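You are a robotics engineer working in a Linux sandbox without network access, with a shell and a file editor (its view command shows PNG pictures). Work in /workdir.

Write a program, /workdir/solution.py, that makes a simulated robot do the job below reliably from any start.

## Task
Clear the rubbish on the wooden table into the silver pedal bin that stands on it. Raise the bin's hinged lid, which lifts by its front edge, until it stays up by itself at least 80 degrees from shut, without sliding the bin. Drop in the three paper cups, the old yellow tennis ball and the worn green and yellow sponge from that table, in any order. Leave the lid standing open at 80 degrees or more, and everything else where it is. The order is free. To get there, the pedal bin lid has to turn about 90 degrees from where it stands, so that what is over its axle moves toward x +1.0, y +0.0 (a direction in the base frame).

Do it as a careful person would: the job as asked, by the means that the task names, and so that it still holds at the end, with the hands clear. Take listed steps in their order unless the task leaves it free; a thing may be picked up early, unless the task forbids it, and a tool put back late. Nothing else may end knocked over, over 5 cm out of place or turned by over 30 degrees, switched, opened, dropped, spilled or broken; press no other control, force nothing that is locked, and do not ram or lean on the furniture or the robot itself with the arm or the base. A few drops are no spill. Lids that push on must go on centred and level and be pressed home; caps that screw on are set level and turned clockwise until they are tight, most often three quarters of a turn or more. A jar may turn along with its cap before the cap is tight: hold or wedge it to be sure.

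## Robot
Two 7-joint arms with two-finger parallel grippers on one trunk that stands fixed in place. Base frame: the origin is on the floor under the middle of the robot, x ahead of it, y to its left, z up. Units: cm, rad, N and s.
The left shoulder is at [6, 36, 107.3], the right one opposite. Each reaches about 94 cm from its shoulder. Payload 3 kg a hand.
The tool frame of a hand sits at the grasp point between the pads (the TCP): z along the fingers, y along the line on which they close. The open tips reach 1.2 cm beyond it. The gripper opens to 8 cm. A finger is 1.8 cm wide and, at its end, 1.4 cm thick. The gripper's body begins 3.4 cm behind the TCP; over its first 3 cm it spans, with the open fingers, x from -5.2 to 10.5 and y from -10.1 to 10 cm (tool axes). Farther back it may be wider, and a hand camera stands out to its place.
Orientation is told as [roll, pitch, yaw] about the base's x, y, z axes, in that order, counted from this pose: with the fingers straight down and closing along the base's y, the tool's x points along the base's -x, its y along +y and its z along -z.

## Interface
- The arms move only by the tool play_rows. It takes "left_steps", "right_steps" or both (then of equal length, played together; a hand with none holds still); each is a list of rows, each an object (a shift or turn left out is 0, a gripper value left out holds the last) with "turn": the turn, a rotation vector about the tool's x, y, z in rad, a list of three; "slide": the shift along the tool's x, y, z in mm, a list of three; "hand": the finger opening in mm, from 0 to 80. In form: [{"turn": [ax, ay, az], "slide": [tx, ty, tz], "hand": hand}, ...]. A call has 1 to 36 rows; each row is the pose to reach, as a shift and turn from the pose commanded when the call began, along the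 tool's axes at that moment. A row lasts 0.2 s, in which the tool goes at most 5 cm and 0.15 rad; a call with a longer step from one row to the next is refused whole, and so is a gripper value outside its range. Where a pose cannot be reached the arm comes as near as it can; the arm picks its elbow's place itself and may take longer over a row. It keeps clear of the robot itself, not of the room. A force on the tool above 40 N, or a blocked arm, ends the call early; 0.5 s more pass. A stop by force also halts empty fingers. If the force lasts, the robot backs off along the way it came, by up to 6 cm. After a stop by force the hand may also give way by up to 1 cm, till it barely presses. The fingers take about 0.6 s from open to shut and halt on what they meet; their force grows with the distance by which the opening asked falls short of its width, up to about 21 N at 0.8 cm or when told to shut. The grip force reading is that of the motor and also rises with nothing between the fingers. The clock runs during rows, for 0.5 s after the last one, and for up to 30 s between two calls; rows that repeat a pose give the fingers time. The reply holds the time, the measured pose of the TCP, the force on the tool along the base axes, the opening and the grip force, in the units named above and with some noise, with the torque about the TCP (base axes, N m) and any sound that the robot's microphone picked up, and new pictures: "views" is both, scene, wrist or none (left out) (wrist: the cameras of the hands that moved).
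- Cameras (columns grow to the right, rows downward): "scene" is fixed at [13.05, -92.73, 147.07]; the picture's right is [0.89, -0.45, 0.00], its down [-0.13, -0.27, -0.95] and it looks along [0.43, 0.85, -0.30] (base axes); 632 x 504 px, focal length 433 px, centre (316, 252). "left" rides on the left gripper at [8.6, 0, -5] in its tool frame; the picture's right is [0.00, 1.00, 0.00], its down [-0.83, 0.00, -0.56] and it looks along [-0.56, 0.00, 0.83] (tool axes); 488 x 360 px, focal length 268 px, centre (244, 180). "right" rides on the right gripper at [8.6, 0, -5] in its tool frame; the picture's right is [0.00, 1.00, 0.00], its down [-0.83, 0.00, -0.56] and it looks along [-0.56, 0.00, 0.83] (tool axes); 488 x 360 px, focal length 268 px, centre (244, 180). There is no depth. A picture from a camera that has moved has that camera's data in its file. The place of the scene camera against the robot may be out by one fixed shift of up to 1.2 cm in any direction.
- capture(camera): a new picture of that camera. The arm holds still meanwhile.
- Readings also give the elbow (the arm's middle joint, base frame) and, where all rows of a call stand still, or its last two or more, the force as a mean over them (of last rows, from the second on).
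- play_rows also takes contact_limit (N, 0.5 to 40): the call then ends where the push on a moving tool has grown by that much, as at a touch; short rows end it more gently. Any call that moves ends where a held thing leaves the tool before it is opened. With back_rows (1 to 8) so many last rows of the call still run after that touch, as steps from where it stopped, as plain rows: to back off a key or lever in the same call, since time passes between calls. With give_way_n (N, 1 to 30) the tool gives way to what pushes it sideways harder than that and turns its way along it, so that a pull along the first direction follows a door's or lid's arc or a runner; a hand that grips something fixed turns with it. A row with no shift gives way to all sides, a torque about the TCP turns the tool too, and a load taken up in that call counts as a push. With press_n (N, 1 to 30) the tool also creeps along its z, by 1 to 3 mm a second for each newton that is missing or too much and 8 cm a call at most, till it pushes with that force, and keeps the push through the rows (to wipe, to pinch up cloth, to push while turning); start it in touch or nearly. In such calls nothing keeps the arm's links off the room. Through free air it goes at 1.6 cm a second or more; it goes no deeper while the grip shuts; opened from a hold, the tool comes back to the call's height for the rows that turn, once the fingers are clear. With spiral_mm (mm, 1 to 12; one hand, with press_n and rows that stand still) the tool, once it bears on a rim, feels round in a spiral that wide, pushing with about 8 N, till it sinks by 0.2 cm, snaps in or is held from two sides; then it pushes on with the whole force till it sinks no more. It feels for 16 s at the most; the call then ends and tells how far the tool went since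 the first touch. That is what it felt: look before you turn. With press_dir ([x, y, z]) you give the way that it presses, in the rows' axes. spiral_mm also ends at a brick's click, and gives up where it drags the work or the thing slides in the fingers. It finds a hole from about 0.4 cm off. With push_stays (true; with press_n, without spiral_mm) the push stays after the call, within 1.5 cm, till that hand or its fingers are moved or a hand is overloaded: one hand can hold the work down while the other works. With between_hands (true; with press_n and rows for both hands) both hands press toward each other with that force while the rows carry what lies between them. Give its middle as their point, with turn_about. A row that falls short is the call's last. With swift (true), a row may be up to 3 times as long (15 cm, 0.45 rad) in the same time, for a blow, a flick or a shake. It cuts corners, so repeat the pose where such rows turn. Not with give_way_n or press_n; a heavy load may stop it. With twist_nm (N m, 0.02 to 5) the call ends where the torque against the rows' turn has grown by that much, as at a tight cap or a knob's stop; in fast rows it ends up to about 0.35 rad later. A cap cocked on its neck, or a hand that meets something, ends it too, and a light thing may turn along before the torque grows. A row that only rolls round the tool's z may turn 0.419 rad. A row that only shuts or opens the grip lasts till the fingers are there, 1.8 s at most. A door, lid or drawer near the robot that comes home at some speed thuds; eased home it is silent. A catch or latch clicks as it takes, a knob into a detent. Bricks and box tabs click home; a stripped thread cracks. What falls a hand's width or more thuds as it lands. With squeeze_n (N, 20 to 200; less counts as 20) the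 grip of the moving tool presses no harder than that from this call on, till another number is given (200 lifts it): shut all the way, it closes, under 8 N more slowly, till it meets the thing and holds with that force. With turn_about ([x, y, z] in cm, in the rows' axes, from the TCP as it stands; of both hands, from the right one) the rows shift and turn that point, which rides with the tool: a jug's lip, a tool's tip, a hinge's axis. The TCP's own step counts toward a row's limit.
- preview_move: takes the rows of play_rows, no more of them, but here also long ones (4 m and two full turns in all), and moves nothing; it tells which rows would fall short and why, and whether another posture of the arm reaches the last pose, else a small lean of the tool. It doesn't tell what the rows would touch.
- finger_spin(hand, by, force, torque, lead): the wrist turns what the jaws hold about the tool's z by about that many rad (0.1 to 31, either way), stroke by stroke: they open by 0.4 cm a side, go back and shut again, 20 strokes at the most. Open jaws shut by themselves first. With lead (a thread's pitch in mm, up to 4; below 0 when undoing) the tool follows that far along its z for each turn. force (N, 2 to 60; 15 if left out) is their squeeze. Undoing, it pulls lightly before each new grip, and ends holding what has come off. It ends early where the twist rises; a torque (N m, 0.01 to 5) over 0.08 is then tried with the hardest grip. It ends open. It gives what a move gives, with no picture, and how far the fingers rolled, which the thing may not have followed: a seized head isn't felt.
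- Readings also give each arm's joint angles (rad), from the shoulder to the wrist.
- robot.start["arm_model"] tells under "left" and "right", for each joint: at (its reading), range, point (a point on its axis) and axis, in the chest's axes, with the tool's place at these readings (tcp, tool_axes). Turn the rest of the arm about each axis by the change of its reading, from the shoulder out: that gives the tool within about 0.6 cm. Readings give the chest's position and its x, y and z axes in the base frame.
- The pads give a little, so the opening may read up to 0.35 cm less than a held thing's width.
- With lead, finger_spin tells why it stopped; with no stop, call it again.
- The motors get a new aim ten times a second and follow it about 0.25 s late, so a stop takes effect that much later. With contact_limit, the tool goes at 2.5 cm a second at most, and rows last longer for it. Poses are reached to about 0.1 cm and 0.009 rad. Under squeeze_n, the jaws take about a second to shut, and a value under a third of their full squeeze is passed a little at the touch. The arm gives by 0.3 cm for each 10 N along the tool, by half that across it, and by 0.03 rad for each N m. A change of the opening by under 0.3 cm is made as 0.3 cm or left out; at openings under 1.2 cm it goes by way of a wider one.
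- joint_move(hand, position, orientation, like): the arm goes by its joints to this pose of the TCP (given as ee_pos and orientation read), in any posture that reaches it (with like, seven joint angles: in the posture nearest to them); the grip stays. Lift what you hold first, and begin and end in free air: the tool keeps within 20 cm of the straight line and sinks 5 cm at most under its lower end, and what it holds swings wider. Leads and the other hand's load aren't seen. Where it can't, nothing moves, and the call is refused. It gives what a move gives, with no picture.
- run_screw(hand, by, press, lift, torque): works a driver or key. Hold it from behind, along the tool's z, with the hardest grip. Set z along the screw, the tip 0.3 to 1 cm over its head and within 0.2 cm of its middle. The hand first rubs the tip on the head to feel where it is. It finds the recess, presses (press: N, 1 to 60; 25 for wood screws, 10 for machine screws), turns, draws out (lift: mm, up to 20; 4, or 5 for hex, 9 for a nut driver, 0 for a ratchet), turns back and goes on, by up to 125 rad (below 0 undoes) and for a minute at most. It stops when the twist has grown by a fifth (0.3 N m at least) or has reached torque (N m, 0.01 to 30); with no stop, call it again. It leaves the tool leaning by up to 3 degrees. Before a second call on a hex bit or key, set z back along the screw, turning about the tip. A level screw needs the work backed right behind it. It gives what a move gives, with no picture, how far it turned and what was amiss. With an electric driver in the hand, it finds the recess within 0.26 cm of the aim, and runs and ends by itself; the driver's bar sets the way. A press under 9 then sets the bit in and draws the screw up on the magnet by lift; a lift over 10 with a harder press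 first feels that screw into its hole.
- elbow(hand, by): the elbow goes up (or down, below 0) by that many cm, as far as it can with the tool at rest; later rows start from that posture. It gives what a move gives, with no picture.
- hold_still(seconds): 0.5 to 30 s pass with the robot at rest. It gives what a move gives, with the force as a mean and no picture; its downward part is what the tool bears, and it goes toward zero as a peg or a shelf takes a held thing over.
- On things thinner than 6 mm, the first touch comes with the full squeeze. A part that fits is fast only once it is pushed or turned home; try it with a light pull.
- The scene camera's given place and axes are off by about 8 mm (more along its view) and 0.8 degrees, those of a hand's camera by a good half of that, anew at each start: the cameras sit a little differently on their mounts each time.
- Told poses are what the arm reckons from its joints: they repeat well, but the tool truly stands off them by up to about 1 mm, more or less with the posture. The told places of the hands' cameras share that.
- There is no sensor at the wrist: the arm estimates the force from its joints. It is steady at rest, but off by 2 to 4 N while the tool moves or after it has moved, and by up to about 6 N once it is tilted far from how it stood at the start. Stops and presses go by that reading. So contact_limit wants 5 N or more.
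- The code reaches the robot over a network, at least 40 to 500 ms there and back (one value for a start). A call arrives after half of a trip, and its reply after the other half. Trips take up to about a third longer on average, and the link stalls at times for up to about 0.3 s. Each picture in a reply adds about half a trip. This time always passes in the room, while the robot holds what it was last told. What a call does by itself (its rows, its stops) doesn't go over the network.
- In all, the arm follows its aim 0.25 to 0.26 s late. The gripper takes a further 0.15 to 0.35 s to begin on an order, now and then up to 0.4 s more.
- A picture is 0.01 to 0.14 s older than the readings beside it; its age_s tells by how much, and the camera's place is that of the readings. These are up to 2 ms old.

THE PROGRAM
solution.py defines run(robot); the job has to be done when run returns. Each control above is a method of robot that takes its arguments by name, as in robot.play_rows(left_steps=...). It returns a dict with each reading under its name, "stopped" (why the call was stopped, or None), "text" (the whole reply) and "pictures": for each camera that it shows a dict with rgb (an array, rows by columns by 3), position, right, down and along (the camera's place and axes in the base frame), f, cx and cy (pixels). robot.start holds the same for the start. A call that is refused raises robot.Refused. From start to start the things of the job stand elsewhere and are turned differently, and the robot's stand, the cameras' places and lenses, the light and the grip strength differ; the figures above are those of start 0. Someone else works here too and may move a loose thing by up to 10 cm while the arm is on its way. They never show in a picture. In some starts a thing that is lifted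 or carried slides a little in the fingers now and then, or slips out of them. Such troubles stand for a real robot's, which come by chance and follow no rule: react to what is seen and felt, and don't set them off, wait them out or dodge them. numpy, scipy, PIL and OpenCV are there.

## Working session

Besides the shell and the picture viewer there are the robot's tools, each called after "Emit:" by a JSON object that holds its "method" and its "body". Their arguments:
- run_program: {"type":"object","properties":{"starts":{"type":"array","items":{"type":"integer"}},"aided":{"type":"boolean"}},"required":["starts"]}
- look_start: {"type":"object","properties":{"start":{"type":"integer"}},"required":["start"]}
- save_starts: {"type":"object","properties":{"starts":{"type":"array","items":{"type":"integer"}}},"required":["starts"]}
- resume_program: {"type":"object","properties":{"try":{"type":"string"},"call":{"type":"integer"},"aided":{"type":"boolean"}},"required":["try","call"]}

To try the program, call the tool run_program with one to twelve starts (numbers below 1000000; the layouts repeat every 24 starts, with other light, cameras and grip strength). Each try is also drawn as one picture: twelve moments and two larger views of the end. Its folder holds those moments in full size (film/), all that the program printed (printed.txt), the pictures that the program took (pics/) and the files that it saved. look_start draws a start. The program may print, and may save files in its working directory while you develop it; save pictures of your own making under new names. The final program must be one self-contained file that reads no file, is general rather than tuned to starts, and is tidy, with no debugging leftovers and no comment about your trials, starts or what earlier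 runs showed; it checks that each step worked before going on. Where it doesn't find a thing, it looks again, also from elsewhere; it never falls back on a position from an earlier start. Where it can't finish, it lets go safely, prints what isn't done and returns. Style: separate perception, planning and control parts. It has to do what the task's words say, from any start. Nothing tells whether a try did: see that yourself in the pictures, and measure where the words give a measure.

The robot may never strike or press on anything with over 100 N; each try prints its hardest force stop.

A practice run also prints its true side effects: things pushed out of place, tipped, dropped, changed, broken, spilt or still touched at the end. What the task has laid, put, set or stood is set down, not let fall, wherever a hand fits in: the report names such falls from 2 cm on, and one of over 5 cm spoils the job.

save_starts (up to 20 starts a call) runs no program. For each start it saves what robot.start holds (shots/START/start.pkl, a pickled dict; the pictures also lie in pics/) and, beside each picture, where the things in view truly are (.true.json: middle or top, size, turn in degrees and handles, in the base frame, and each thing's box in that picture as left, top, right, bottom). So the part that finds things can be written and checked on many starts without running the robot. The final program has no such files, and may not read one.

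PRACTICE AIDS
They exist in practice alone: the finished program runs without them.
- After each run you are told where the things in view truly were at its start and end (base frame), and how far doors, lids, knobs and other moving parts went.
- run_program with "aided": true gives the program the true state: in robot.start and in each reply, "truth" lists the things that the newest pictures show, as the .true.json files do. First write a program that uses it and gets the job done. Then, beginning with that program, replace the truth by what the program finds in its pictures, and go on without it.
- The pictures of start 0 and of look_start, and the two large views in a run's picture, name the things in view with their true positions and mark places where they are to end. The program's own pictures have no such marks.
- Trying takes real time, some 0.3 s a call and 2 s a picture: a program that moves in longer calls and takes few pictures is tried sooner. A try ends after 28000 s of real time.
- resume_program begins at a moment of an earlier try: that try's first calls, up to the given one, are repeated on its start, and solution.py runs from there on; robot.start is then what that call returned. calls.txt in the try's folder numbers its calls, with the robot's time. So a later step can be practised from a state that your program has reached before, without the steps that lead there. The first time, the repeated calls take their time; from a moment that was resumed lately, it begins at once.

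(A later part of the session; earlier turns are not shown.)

```bash
cd /workdir/dev; ls; wc -l p*.py; cat build.sh; ls /workdir/runs | tail -20
```

```text
R_look.pkl
a.txt
b.txt
base.py
build.sh
c1.py
c2.py
c3.py
c4.py
c5.py
cache2_010_start0.pkl
cache2_011_start1.pkl
cache2_011_start12.pkl
cache2_011_start13.pkl
cache2_011_start14.pkl
cache2_011_start15.pkl
cache2_011_start18.pkl
cache2_015_start1.pkl
cache2_015_start11.pkl
cache2_015_start16.pkl
cache2_015_start17.pkl
cache2_015_start18.pkl
cache2_015_start19.pkl
cache2_015_start37.pkl
cache2_015_start6.pkl
cache2_016_start26.pkl
cache2_016_start27.pkl
cache2_016_start28.pkl
cache2_016_start29.pkl
cache2_016_start31.pkl
cache2_016_start32.pkl
cache2_020_start48.pkl
cache2_020_start49.pkl
cache2_020_start54.pkl
cache2_020_start57.pkl
cache2_020_start58.pkl
cache2_020_start59.pkl
cache2_020_start60.pkl
cache2_020_start61.pkl
cache2_022_start100.pkl
cache2_022_start101.pkl
cache2_022_start102.pkl
cache2_022_start103.pkl
cache2_022_start104.pkl
cache2_022_start105.pkl
cache2_022_start106.pkl
cache2_022_start107.pkl
cache2_022_start96.pkl
cache2_022_start97.pkl
cache2_022_start98.pkl
cache2_022_start99.pkl
cache2_030_start170.pkl
cache2_030_start171.pkl
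cache2_030_start172.pkl
cache2_030_start173.pkl
cache2_030_start175.pkl
cache2_030_start176.pkl
cache2_030_start182.pkl
cache2_030_start183.pkl
cache2_030_start184.pkl
cache2_030_start185.pkl
cache2_030_start186.pkl
cache2_030_start187.pkl
cache2_035_start192.pkl
cache2_035_start194.pkl
cache2_035_start196.pkl
cache2_035_start200.pkl
cache2_035_start202.pkl
cache2_035_start203.pkl
cache2_035_start208.pkl
cache2_036_start195.pkl
cache2_036_start197.pkl
cache2_036_start199.pkl
cache2_037_start201.pkl
cache2_037_start204.pkl
cache2_037_start205.pkl
cache2_037_start206.pkl
cache2_037_start207.pkl
cache2_039_start209.pkl
cache2_039_start210.pkl
cache2_039_start211.pkl
cache2_039_start216.pkl
cache2_039_start217.pkl
cache2_039_start218.pkl
cache2_039_start222.pkl
cache2_039_start229.pkl
cache2_042_start600.pkl
cache2_042_start601.pkl
cache2_042_start602.pkl
cache2_042_start603.pkl
cache2_042_start604.pkl
cache2_042_start606.pkl
cache2_042_start610.pkl
cache2_042_start612.pkl
cache2_042_start613.pkl
cache2_042_start614.pkl
cache2_042_start617.pkl
cache2_042_start619.pkl
cache2_045_start20.pkl
cache2_045_start22.pkl
cache2_048_start44.pkl
cache2_048_start46.pkl
cache2_048_start68.pkl
cache2_048_start740.pkl
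cache2_048_start742.pkl
cache2_048_start92.pkl
cache2_050_start116.pkl
cache2_050_start164.pkl
cache2_050_start188.pkl
cache2_050_start212.pkl
cache2_050_start44.pkl
cache2_050_start68.pkl
cache2_050_start740.pkl
cache2_050_start92.pkl
data.py
dbg.py
devtail.py
dg.py
dg2.py
dg3.py
dg4.py
e1.py
e2.py
e3.py
e4.py
e5.py
e6.py
e7.py
f1.py
f2.py
final_v1.py
g1.py
g2.py
g3.py
g4.py
g5.py
g6.py
grips.py
h1.py
h2.py
h3.py
hookprobe.py
k.py
l1.py
l10.py
l11.pkl
l11.py
l12.py
l13.py
l2.py
l3.py
l4.py
l5.py
l6.py
l7.py
l8.py
l9.py
latch.py
lidcut.py
lidlow.py
lying0.txt
m0.png
m1.png
m2.png
m3.png
m4.png
mc.py
mc2.py
mont.py
o1.txt
o2.txt
ov.py
ov2.py
p0_head.py
p1_see.py
p1_v2.py
p1_v3.py
p1_v5.py
p1_v7.py
p2_plan.py
p2_tmp.py
p2_v1.py
p2_v2.py
p2_v3.py
p2_v4.py
p2_v5.py
p2_v6.py
p2_v7.py
p3_ctl.py
p3_v2.py
p3_v3.py
p4_job.py
p4_v2.py
p4_v3.py
p4_v4.py
p4_v5.py
p4_v6.py
p4_v7.py
post.py
probe.py
putback.py
rows.pkl
s.png
see.py
sheet.py
slip.py
slipball.py
slipcup.py
spy.py
t1.py
t10.py
t11.py
t12.py
t13.py
t14.py
t15.py
t16.py
t17.py
t18.py
t2.py
t3.py
t4.py
t5.py
t6.py
t7.py
t8.py
t9.py
tp.py
tr.py
v1.py
v2.py
v3.py
v4.py
v5.py
v6.py
v7.py
v8.py
v9.py
widebin.py
world.py
z.png
z.py
   139 p0_head.py
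   396 p1_see.py
   333 p1_v2.py
   390 p1_v3.py
   390 p1_v5.py
   395 p1_v7.py
   462 p2_plan.py
   429 p2_tmp.py
   407 p2_v1.py
   412 p2_v2.py
   421 p2_v3.py
   429 p2_v4.py
   438 p2_v5.py
   446 p2_v6.py
   457 p2_v7.py
    87 p3_ctl.py
    92 p3_v2.py
    84 p3_v3.py
   337 p4_job.py
   274 p4_v2.py
   279 p4_v3.py
   304 p4_v4.py
   321 p4_v5.py
   328 p4_v6.py
   332 p4_v7.py
    13 post.py
    10 probe.py
    18 putback.py
  8423 total
#!/bin/sh
# build.sh [extra files]: concatenates the parts into solution.py
cd /workdir/dev
python3 - "$@" <<'P'
import sys
parts=[open(f).read().strip('\n') for f in ['p0_head.py','p1_see.py','p2_plan.py','p3_ctl.py','p4_job.py']+sys.argv[1:]]
src='\n\n\n'.join(parts)+'\n'; compile(src,'s','exec'); open('/workdir/solution.py','w').write(src); print(len(src.split('\n')),'lines')
P
054_start816
054_start817
054_start818
054_start819
054_start820
054_start821
054_start822
054_start823
055_start834
055_start836
055_start837
055_start838
055_start839
055_start842
055_start860
055_start862
055_start863
055_start884
055_start886
055_start908
```

```bash
cd /workdir/dev; cat p0_head.py p1_see.py
```

```text
"""Raise the pedal bin's lid and drop the rubbish from the table into the bin.

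The program has four parts: perception (pictures to poses), planning (poses to collision-free
tool paths), control (paths to calls of the robot) and the job that ties them together.
Lengths are in cm, angles in rad and places in the base frame unless a name says otherwise.
"""
from dataclasses import dataclass, replace
from itertools import product

import cv2
import numpy as np
from scipy import ndimage, optimize
from scipy.spatial.transform import Rotation

# ======================================================================================
# The things of the job, and geometry shared by all parts
# ======================================================================================

RUBBISH = {"cup": 3, "ball": 1, "sponge": 1}
HANDS = ("left", "right")
SIDE = {"left": 1.0, "right": -1.0}

TABLE_Z = 76.0
BIN_RADIUS, BIN_HEIGHT = 12.5, 34.5
RIM_Z = TABLE_Z + BIN_HEIGHT
HINGE_BACK, HINGE_Z = 12.5, RIM_Z + 0.4
TAB_REACH, TAB_WIDTH = 26.8, 7.1            # from the hinge to the tab's front edge; across it
CUP_HEIGHT, CUP_MOUTH, CUP_FOOT = 11.2, 4.45, 3.0
BALL_RADIUS = 3.3
SPONGE_HALF = np.array([4.7, 3.15, 1.6])

LID_SHUT, LID_UP, LID_ENOUGH, LID_AIM = np.radians([8, 75, 83, 89])

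UP = np.array([0.0, 0.0, 1.0])
FINGERS_DOWN = np.diag([-1.0, 1.0, -1.0])
COMPASS = np.array([[np.cos(a), np.sin(a), 0.0] for a in np.radians(range(0, 360, 15))])


def unit(v):
    return v / np.linalg.norm(v, axis=-1, keepdims=True)


def level(azimuth):
    """The level unit vector at that azimuth."""
    return np.stack([np.cos(azimuth), np.sin(azimuth), np.zeros_like(azimuth)], axis=-1)


def azimuth_of(v):
    return np.arctan2(v[..., 1], v[..., 0])


def turn(vector):
    """The matrices of rotation vectors, of any leading shape."""
    vector = np.array(vector, float)
    return Rotation.from_rotvec(vector.reshape(-1, 3)).as_matrix().reshape(*vector.shape, 3)


def turn_between(a, b):
    """The rotation vectors, in a's own axes, that take the frames a to the frames b."""
    change = np.swapaxes(a, -1, -2) @ b
    return Rotation.from_matrix(change.reshape(-1, 3, 3)).as_rotvec().reshape(change.shape[:-1])


def frame(z, y):
    """The frame, axes as columns, with that z axis and its y axis as near to y as can be."""
    z = unit(np.asarray(z, float))
    x = unit(np.cross(y, z))
    return np.stack([x, np.cross(z, x), z], axis=-1)


def pointing(azimuth, pitch, roll=0.0):
    """Tool axes: the fingers lean by pitch from straight down toward azimuth, then roll."""
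    return turn(azimuth * UP) @ turn([0, -pitch, 0]) @ FINGERS_DOWN @ turn(roll * UP)


def cup_radius(z):
    return np.interp(z, [-CUP_HEIGHT / 2, CUP_HEIGHT / 2], [CUP_FOOT, CUP_MOUTH])


@dataclass
class Pose:
    """A place and a frame; both may have leading axes that run over many poses."""
    place: np.ndarray
    axes: np.ndarray

    def __getitem__(self, index):
        return Pose(self.place[index], self.axes[index])

    def shifted(self, by):
        return Pose(self.place + by, self.axes)

    def backed(self, distance):
        return self.shifted(-distance * self.axes[..., 2])

    def to_base(self, points):
        return self.place[..., None, :] + np.asarray(points) @ np.swapaxes(self.axes, -1, -2)

    def to_own(self, points):
        return (points - self.place) @ self.axes

    def toward(self, other, share):
        return Pose(self.place + share * (other.place - self.place),
                    self.axes @ turn(share * turn_between(self.axes, other.axes)))

    @staticmethod
    def stack(poses):
        return Pose(np.array([p.place for p in poses]), np.array([p.axes for p in poses]))


@dataclass
class Thing:
    """A piece of rubbish. A cup's z axis runs from foot to mouth, a sponge's x along its length."""
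    kind: str
    pose: Pose
    score: float = 1.0


def apart(a, b):
    return np.linalg.norm(a.pose.place - b.pose.place)


@dataclass
class Bin:
    """The bin: the middle of its foot, the azimuth from its tab to its hinge, the lid's angle."""
    foot: np.ndarray
    heading: float
    lid_angle: float = 0.0

    @property
    def pose(self):
        return Pose(self.foot, turn(np.multiply.outer(self.heading, UP)))

    def lid(self, angle=None):
        """The lid's frame, at the hinge: the tab lies along -x and the dome is on the +z side."""
        angle = self.lid_angle if angle is None else angle
        hinge = self.pose.to_base([[HINGE_BACK, 0, HINGE_Z - TABLE_Z]])[..., 0, :]
        return Pose(hinge, self.pose.axes @ turn(np.multiply.outer(angle, [0, 1, 0])))


# ======================================================================================
# Perception
#
# Every thing is made of convex parts of one colour each. A pose fits a picture as well as each
# part's colour is found just inside the part's outline and not just outside it.
# ======================================================================================

OUTLINE_MARKS = 48
# The least score that counts as a find.
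FOUND = {"cup": 0.33, "ball": 0.2, "sponge": 0.45, "bin": 0.2, "tab": 0.4}


def ring(radius, *heights):
    return np.vstack([radius * COMPASS + z * UP for z in heights])


def block(*ranges):
    return np.array(list(product(*ranges)), float)


@dataclass
class Part:
    """The hull of some points, its colour, and how far to either side of its outline to look."""
    points: np.ndarray
    colour: str
    reach: float = 2.0


def cup_part(low, high, colour):
    return Part(np.vstack([ring(cup_radius(z), z) for z in (low, high)]), colour)


BALL = Part(BALL_RADIUS * np.vstack([ring(np.cos(a), np.sin(a)) for a in np.linspace(-1.4, 1.4, 9)]), "felt")
SPONGE = Part(np.vstack([corner * (SPONGE_HALF - [0.8, 0.8, 0]) + 0.8 * COMPASS[::3]
                         for corner in block((-1, 1), (-1, 1), (-1, 1))]), "foam")
WHOLE = {"cup": cup_part(-5.6, 5.6, "cup"), "ball": BALL, "sponge": SPONGE}
BANDS = {"cup": [cup_part(-5.6, -3.6, "paper"), cup_part(-3.6, 3.0, "sleeve"), cup_part(3.0, 5.6, "paper")],
         "ball": [BALL], "sponge": [SPONGE]}
FOOT = Part(ring(12.65, 0.1, 1.2), "dark", 0.9)
RIM = Part(ring(12.1, BIN_HEIGHT - 1.25, BIN_HEIGHT - 0.5), "dark", 0.9)
PEDAL = Part(block((-17.4, -12.2), (-4.5, 4.5), (3.0, 4.0)), "dark", 1.3)
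TAB = Part(block((-TAB_REACH, -24.8), (-TAB_WIDTH / 2, TAB_WIDTH / 2), (0, 0.55)), "dark", 0.9)
LID_EDGE = Part(ring(BIN_RADIUS, 0.0, 0.3) - [12.2, 0, 0], "edge", 0.5)
BIN_PARTS, LID_PARTS = [FOOT, RIM, PEDAL], [TAB, LID_EDGE]
PLASTIC_PEDAL, PLASTIC_TAB = (replace(part, colour="plastic") for part in (PEDAL, TAB))

# How each kind can rest: its middle's height, its axes, and the turn that brings it back on itself.
CUP_TAPER = np.arctan2(CUP_MOUTH - CUP_FOOT, CUP_HEIGHT)
RESTS = {"cup": [(CUP_HEIGHT / 2, np.eye(3), 0), (CUP_HEIGHT / 2, turn([np.pi, 0, 0]), 0),
                 ((CUP_MOUTH + CUP_FOOT) / 2, turn([0, np.pi / 2 - CUP_TAPER, 0]), 2 * np.pi)],
         "ball": [(BALL_RADIUS, np.eye(3), 0)],
         "sponge": [(SPONGE_HALF[2], np.eye(3), np.pi), (SPONGE_HALF[1], turn([np.pi / 2, 0, 0]), np.pi)]}


@dataclass
class Calibration:
    """How far a camera sits off its told place, in the tool's axes, and the table's colour as it sees it."""
    mount: tuple = (0.0, 0.0, 0.0)
    wood: tuple = (0.13, -0.24, 4.8)


def colours_of(rgb):
    """Each pixel's redness and blueness against its green, and its lightness, as logarithms."""
    red, green, blue = np.moveaxis(np.log(cv2.GaussianBlur(np.float32(rgb), (0, 0), 0.7) + 6), -1, 0)
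    return np.stack([red - green, blue - green, (red + green + blue) / 3], -1)


def colour_maps(colours, wood):
    """How much each pixel looks like each surface. Colours are taken against the table's own."""
    def over(value, low, high):
        return np.clip((value - low) / (high - low), 0, 1)

    alike = np.abs(colours - wood)[..., :2].max(-1) < 0.06
    if alike.sum() > 2000:
        wood = np.median(colours[alike], axis=0)
    r, b, light = np.moveaxis(colours - wood, -1, 0)
    paper = over(b - r, 0.05, 0.17) * over(b - r, 0.44, 0.34) * over(light, -1.2, -0.8)
    brown = over(r, 0.03, 0.1) * over(r, 0.4, 0.28) * over(r - b, 0.03, 0.15)
    navy = over(light, -0.45, -0.75) * over(r, -0.5, -0.35) * over(np.hypot(r, b), 0.05, 0.1)
    return {"paper": paper, "cup": np.maximum.reduce([paper, brown, navy]),
            "sleeve": 1.8 * brown + 0.5 * navy,
            "felt": over(b, -0.4, -0.9) * over(r, -0.03, -0.1),
            "foam": over(r + b, -0.14, -0.3) * over(r, 0.14, 0.08) * over(np.abs(b + 0.3), 0.55, 0.4),
            "table": over(np.hypot(r, b), 0.13, 0.07) * over(light, -1.3, -1.0),
            "plastic": over(light, -0.1, -0.4) * over(b - r, 0.08, 0.2),
            "dark": -light / 0.5, "edge": light / 0.2}


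def outline(pixels):
    """Evenly spaced marks on the hull of each set of pixels, and the outward normals there."""
    corners = np.take_along_axis(pixels, np.argmax(pixels @ COMPASS[:, :2].T, -2)[..., None], -2)
    sides = np.roll(corners, -1, -2) - corners
    lengths = np.linalg.norm(sides, axis=-1) + 1e-9
    ends = np.cumsum(lengths, -1)
    spots = (np.arange(OUTLINE_MARKS) + 0.5) / OUTLINE_MARKS * ends[..., -1:]
    side = (spots[..., None] > ends[..., None, :]).sum(-1)
    along = np.take_along_axis(sides / lengths[..., None], side[..., None], -2)
    past = spots - np.take_along_axis(ends - lengths, side, -1)
    marks = np.take_along_axis(corners, side[..., None], -2) + past[..., None] * along
    return marks, along @ [[0, -1], [1, 0]]


def sample(image, pixels):
    """The image's values at those pixels, and NaN outside it."""
    return ndimage.map_coordinates(image, np.moveaxis(pixels, -1, 0)[::-1], order=1, cval=np.nan)


class View:
    """A picture of a hand's camera."""

    def __init__(self, picture, tool, opening, calibration):
        self.tool, self.opening = tool, opening
        self.camera = Pose(picture["position"] + tool.axes @ calibration.mount,
                           np.stack([picture["right"], picture["down"], picture["along"]], -1))
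        self.focal, self.centre = picture["f"], np.array([picture["cx"], picture["cy"]]) - 0.5
        self.colours = colours_of(picture["rgb"])
        self.maps = colour_maps(self.colours, calibration.wood)

    def project(self, points):
        """The pixels and the depths of points."""
        own = self.camera.to_own(points)
        depth = np.maximum(own[..., 2], 1.0)
        return self.centre + self.focal * own[..., :2] / depth[..., None], depth

    def covered_by(self, points):
        mask = np.zeros(self.maps["table"].shape, np.uint8)
        pixels = np.clip(self.project(points)[0], -9999, 9999).round().astype(np.int32)
        return cv2.fillConvexPoly(mask, cv2.convexHull(pixels), 1) > 0

    def shows(self, points):
        """Whether nearly all of the points are within the picture and clear of the fingers."""
        return np.isfinite(sample(self.maps["table"], self.project(points)[0])).mean() > 0.9

    def without_fingers(self):
        for side in (-1, 1):
            finger = np.vstack([block((-1.1, 1.1), (-0.1, 1.5), [1.3]), block((-1.2, 1.2), (0, 3), [-3.4])])
            hidden = self.covered_by(self.tool.to_base((finger + [0, self.opening / 2, 0]) * [1, side, 1]))
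            for image in self.maps.values():
                image[hidden] = np.nan
        return self

    def fit(self, parts, poses):
        """How well each pose fits, up to 1. What is out of sight counts only if it is much."""
        total = 0
        for part in parts:
            pixels, depth = self.project(poses.to_base(part.points))
            marks, normals = outline(pixels)
            reach = part.reach * self.focal / depth.mean(-1)[..., None, None]
            steps = np.array([np.maximum(share * reach, 1.0) * normals for share in (0.08, 0.2, 0.5, 1.0)])
            image = self.maps[part.colour]
            contrast = np.clip(sample(image, marks - steps) - sample(image, marks + steps), -1, 1).mean(0)
            if part.colour == "edge":
                contrast = np.abs(contrast)
            seen = np.isfinite(contrast).sum(-1)
            total = total + np.nansum(contrast, -1) / np.maximum(seen, 0.7 * OUTLINE_MARKS)
        return total / len(parts)

    def fit_of(self, kind, poses):
        """How well a piece of rubbish fits. Of a cup's white ends, one may be hidden behind the other."""
        whole = self.fit([WHOLE[kind]], poses)
        if kind != "cup":
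            return whole
        foot, sleeve, mouth = (self.fit([band], poses) for band in BANDS[kind])
        return (whole + np.maximum(foot, mouth) + sleeve / 2) / 2

    def agreement(self, parts, pose):
        """The pixels that the parts cover at that pose, and how well the worst colour agrees there.

        A colour that is due on few pixels only gets the benefit of the doubt.
        """
        painted = np.full(self.maps["table"].shape, "", object)
        for part in sorted(parts, key=lambda part: -np.linalg.norm(
                pose.to_base(part.points).mean(0) - self.camera.place)):
            painted[self.covered_by(pose.to_base(part.points))] = part.colour
        found = [self.maps[colour][painted == colour] for colour in {part.colour for part in parts}]
        doubt = 50 + 0.15 * (painted != "").sum()
        return painted != "", min((np.nansum(f) + doubt) / (np.isfinite(f).sum() + doubt) for f in found)


def climb(score, starts, steps, rounds=9):
    """From each start, the nearby parameters of highest score, and that score."""
    moves = np.array(list(product(*[(0, -step, step) if step else (0,) for step in steps])))
    for shrink in 0.67 ** np.arange(rounds):
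        tries = starts[:, None] + shrink * moves
        scores = score(tries)
        starts = tries[np.arange(len(tries)), scores.argmax(1)]
    return starts, scores.max(1)


def search(score, grid, steps, spacing, count):
    """The peaks of score, best first, climbed from the best rows of grid that lie well apart."""
    scores = np.concatenate([score(chunk) for chunk in np.array_split(grid, len(grid) // 1000 + 1)])
    starts = []
    while len(starts) < count and scores.max() > -np.inf:
        starts.append(grid[scores.argmax()])
        scores[np.linalg.norm(grid[:, :2] - starts[-1][:2], axis=1) < spacing] = -np.inf
    peaks, scores = climb(score, np.array(starts), steps)
    order = np.argsort(-scores)
    return peaks[order], scores[order]


def find_mount(views):
    """How far a camera sits off its told place, in the tool's axes, by where it sees the finger pads."""
    def pads(view):
        across = view.opening / 2 + np.array([0.05, 0.97])
        return [Part(block((-0.87, 0.87), side * across, (-0.42, 1.12)), "dark", 0.25) for side in (-1, 1)]

    def score(mounts):
        return sum(view.fit(pads(view), view.tool.shifted(-mounts @ view.tool.axes.T)) for view in views)

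    span = np.linspace(-1.4, 1.4, 15)
    return search(score, block(span, span, span), [0.12] * 3, 0.1, 4)[0][0]


def on_table(parameters, height):
    """The places of parameters that begin with x and y."""
    return np.concatenate([parameters[..., :2], np.full_like(parameters[..., :1], TABLE_Z + height)], -1)


def find_wood(view):
    """The table's colour, from a view that shows much of it."""
    pixels = view.project(block(np.arange(25, 85), np.arange(-60, 60), [TABLE_Z]))[0]
    return np.nanmedian([sample(plane, pixels) for plane in np.moveaxis(view.colours, -1, 0)], axis=1)


def bin_of(parameters):
    return Bin(on_table(parameters, 0.0), parameters[..., 2], parameters[..., 3])


def bin_fit(views, parameters, body_parts, lid_parts):
    bins = bin_of(parameters)
    fits = [len(parts) * view.fit(parts, poses) for view in views
            for parts, poses in ((body_parts, bins.pose), (lid_parts, bins.lid())) if parts]
    return sum(fits) / len(views) / len(body_parts + lid_parts)


def find_bin(views):
    """The bin, taken to be shut, and how well it fits: first its place, then its heading."""
    grid = block(np.arange(35, 100), np.arange(-50, 51), [0], [0])
    places = search(lambda p: bin_fit(views, p, [FOOT, RIM], []), grid, [0.5, 0.5, 0, 0], 3, 24)[0]
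    grid = np.vstack([places + [0, 0, heading, 0] for heading in np.radians(np.arange(-180, 180, 4))])
    peaks, scores = search(lambda p: bin_fit(views, p, [FOOT, PLASTIC_PEDAL], [PLASTIC_TAB, LID_EDGE]),
                           grid, [0.3, 0.3, 0.03, 0], 1, 6)
    return bin_of(peaks[0]), scores[0]


def refind_bin(views, bin_, radius, swing=0.0):
    """The bin anew, within that distance of where it was and turned by a few swings, and its fit."""
    span = np.linspace(-radius, radius, 2 * int(radius / 0.7) + 1)
    grid = block(span, span, [0], [0]) + [*bin_.foot[:2], bin_.heading, bin_.lid_angle]
    peaks, scores = search(lambda p: bin_fit(views, p, BIN_PARTS, LID_PARTS), grid,
                           [0.35, 0.35, swing, 0], 1, 3)
    return bin_of(peaks[0]), scores[0]


def find_tab(view, bin_):
    """The bin as a close view of its shut lid's tab places it, or None."""
    span = np.arange(-2.5, 2.6, 0.4)
    grid = block(span, span, [0], [0]) + [*bin_.foot[:2], bin_.heading, 0]
    peaks, scores = search(lambda p: bin_fit([view], p, [], [PLASTIC_TAB]), grid, [0.2, 0.2, 0, 0], 1, 3)
    return bin_of(peaks[0]) if scores[0] > FOUND["tab"] else None


def mouth_is_open(views, bin_):
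    """Whether the black inside of the bin shows where the shut lid would be."""
    mouth = bin_.pose.to_base(ring(BIN_RADIUS - 2, BIN_HEIGHT))
    return np.nanmedian(np.concatenate([view.maps["dark"][view.covered_by(mouth)] for view in views])) > 1.5


def find_lid_angle(views, bin_):
    degrees = np.arange(20, 100, 0.5) if mouth_is_open(views, bin_) else np.arange(0, 40, 0.5)
    grid = block(bin_.foot[:1], bin_.foot[1:2], [bin_.heading], np.radians(degrees))
    return grid[bin_fit(views, grid, [], LID_PARTS).argmax(), 3]


def find_things(view, kind, spots, rests, strictness=1.0):
    """The things of that kind that rest in one of these ways over these spots of the table, best first."""
    candidates = []
    for height, axes, period in rests:
        def poses(parameters):
            return Pose(on_table(parameters, height), turn(parameters[..., 2:] * UP) @ axes)

        likely = spots[sample(view.maps[WHOLE[kind].colour], view.project(on_table(spots, height))[0]) > 0.3]
        if len(likely):
            grid = np.vstack([likely + yaw * UP for yaw in np.arange(0, period + 0.1, np.pi / 8)])
            steps = [0.6, 0.6, 0.15 if period else 0]
            for peak, fit in zip(*search(lambda p: view.fit_of(kind, poses(p)), grid, steps, 4, 8)):
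                covered, share = view.agreement(BANDS[kind], poses(peak))
                candidates.append((Thing(kind, poses(peak), fit * share), covered))
    found, taken = [], False
    for thing, covered in sorted(candidates, key=lambda candidate: -candidate[0].score):
        if thing.score > strictness * FOUND[kind] and (covered & taken).sum() < 0.4 * covered.sum():
            found.append(thing)
            taken = taken | covered
    return found


def in_sight(view, bin_, points):
    """For each point, whether the view looks down on it steeply enough and the bin doesn't hide it."""
    sights = view.camera.place + np.multiply.outer(np.linspace(0, 1, 25), points - view.camera.place)
    x, y, z = np.moveaxis(bin_.pose.to_own(sights), -1, 0)
    hidden = ((np.hypot(x, y) < BIN_RADIUS + 1) & (z < BIN_HEIGHT + 2)).any(0)
    return ~hidden & (unit(view.camera.place - points)[..., 2] > 0.56)


def views_of(thing, views, bin_):
    """Those of the views that show the whole of the thing."""
    points = thing.pose.to_base(WHOLE[thing.kind].points)
    return [view for view in views if view.shows(points) and in_sight(view, bin_, thing.pose.place)]


def find_rubbish(views, bin_):
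    """The things that are found in a third or more of the views of them, each at its best sighting."""
    spots = block(np.arange(5, 105, 1.5), np.arange(-100, 100, 1.5), [0])
    spots = spots[np.hypot(spots[:, 0], np.abs(spots[:, 1]) - 30) < 104]
    sightings = []
    for view, kind in product(views, RUBBISH):
        for thing in find_things(view, kind, spots[in_sight(view, bin_, on_table(spots, 3.0))], RESTS[kind]):
            if views_of(thing, [view], bin_):
                sightings.append((thing.score / np.sum((thing.pose.place - view.camera.place) ** 2), thing))
    groups = []
    for _, thing in sorted(sightings, key=lambda sighting: -sighting[0]):
        alike = [group for group in groups if group[0].kind == thing.kind and apart(group[0], thing) < 7]
        if alike:
            alike[0].append(thing)
        else:
            groups.append([thing])
    return [group[0] for group in groups if 3 * len(group) >= len(views_of(group[0], views, bin_))]


def find_leaning(views, bin_, thing):
    """The thing as it leans on another or lies on top of it, if the views agree much better on that."""
    kind, views = thing.kind, views_of(thing, views, bin_)

    def poses(parameters):
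        axes = thing.pose.axes @ turn(parameters[..., 3:])
        height = np.abs(parameters[..., 2]) - (axes[..., 2, :] @ WHOLE[kind].points.T).min(-1)
        return Pose(on_table(parameters, 0.0) + height[..., None] * UP, axes)

    def score(parameters):
        return np.mean([view.fit_of(kind, poses(parameters)) for view in views], axis=0)

    start = np.array([[*thing.pose.place[:2], 0, 0, 0, 0]])
    resting = climb(score, start, [0.6, 0.6, 0, 0, 0, 0])[1][0]
    if len(views) < 2 or resting > 0.6:
        return thing
    span = np.arange(-4, 5, 2)
    tilts = np.linspace(-np.pi, np.pi, 13) if kind == "cup" else [0]
    turns = {"cup": [0.15, 0.15, 0], "ball": [0, 0, 0], "sponge": [0.2, 0.2, 0.2]}[kind]
    grid = start + block(span, span, [0], tilts, tilts, [0])
    peaks, scores = search(score, grid, [1, 1, 1.5, *turns], 1, 3)
    return Thing(kind, poses(peaks[0]), scores[0]) if scores[0] > resting + 0.15 else thing


def find_again(view, thing):
    """The thing as the view shows it near its last place, resting as it did or otherwise; or None.

    Right where the thing is expected, a poorer fit will do.
    """
    span = np.arange(-6, 6.1, 1.0)
    spots = block(span, span, [0]) + [*thing.pose.place[:2], 0]
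    rests = RESTS[thing.kind] + [(thing.pose.place[2] - TABLE_Z, thing.pose.axes, 0)]
    sightings = [seen for seen in find_things(view, thing.kind, spots, rests, strictness=0.7)
                 if seen.score > FOUND[thing.kind] or apart(seen, thing) < 1.5]
    return min(sightings, key=lambda seen: apart(seen, thing), default=None)


class Clutter:
    """What else stands on the table: the space over it that no view has seen to be empty."""
    CELL = 2.0
    CORNER = np.array([0.0, -100.0, TABLE_Z + 1.0])
    SHAPE = (60, 100, 9)

    def __init__(self, views, bin_, things):
        cells = self.CORNER + self.CELL * np.moveaxis(np.indices(self.SHAPE), 0, -1)
        known = [bin_.pose.to_base(ring(BIN_RADIUS + 1.5, 0, BIN_HEIGHT + 4)),
                 bin_.pose.to_base(PEDAL.points * 1.1)]
        known += [thing.pose.to_base(1.25 * WHOLE[thing.kind].points) for thing in things]
        seen, empty = False, False
        for view in views:
            bare = cv2.medianBlur(np.uint8(view.maps["table"] > 0.5), 7)
            clear_to = np.where(np.isnan(view.maps["table"]), np.nan, 999.0 * bare)
            for points in known:
                clear_to[view.covered_by(points) & (clear_to < 999)] = view.project(points)[1].max()
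            pixels, depth = view.project(cells)
            limit = sample(clear_to, pixels.round())
            seen, empty = seen | np.isfinite(limit), empty | (depth < limit)
        filled = seen & ~empty
        self.field = self.CELL * np.where(filled, 0.5 - ndimage.distance_transform_edt(filled),
                                          ndimage.distance_transform_edt(~filled) - 0.5)

    def distance(self, points):
        index = np.moveaxis((points - self.CORNER) / self.CELL, -1, 0)
        above = np.maximum(index[2] - self.SHAPE[2] + 1, 0) * self.CELL
        flat = ndimage.map_coordinates(self.field, index, order=1, mode="nearest")
        return np.where(above > 0, np.hypot(np.maximum(flat, 0), above), flat)
```

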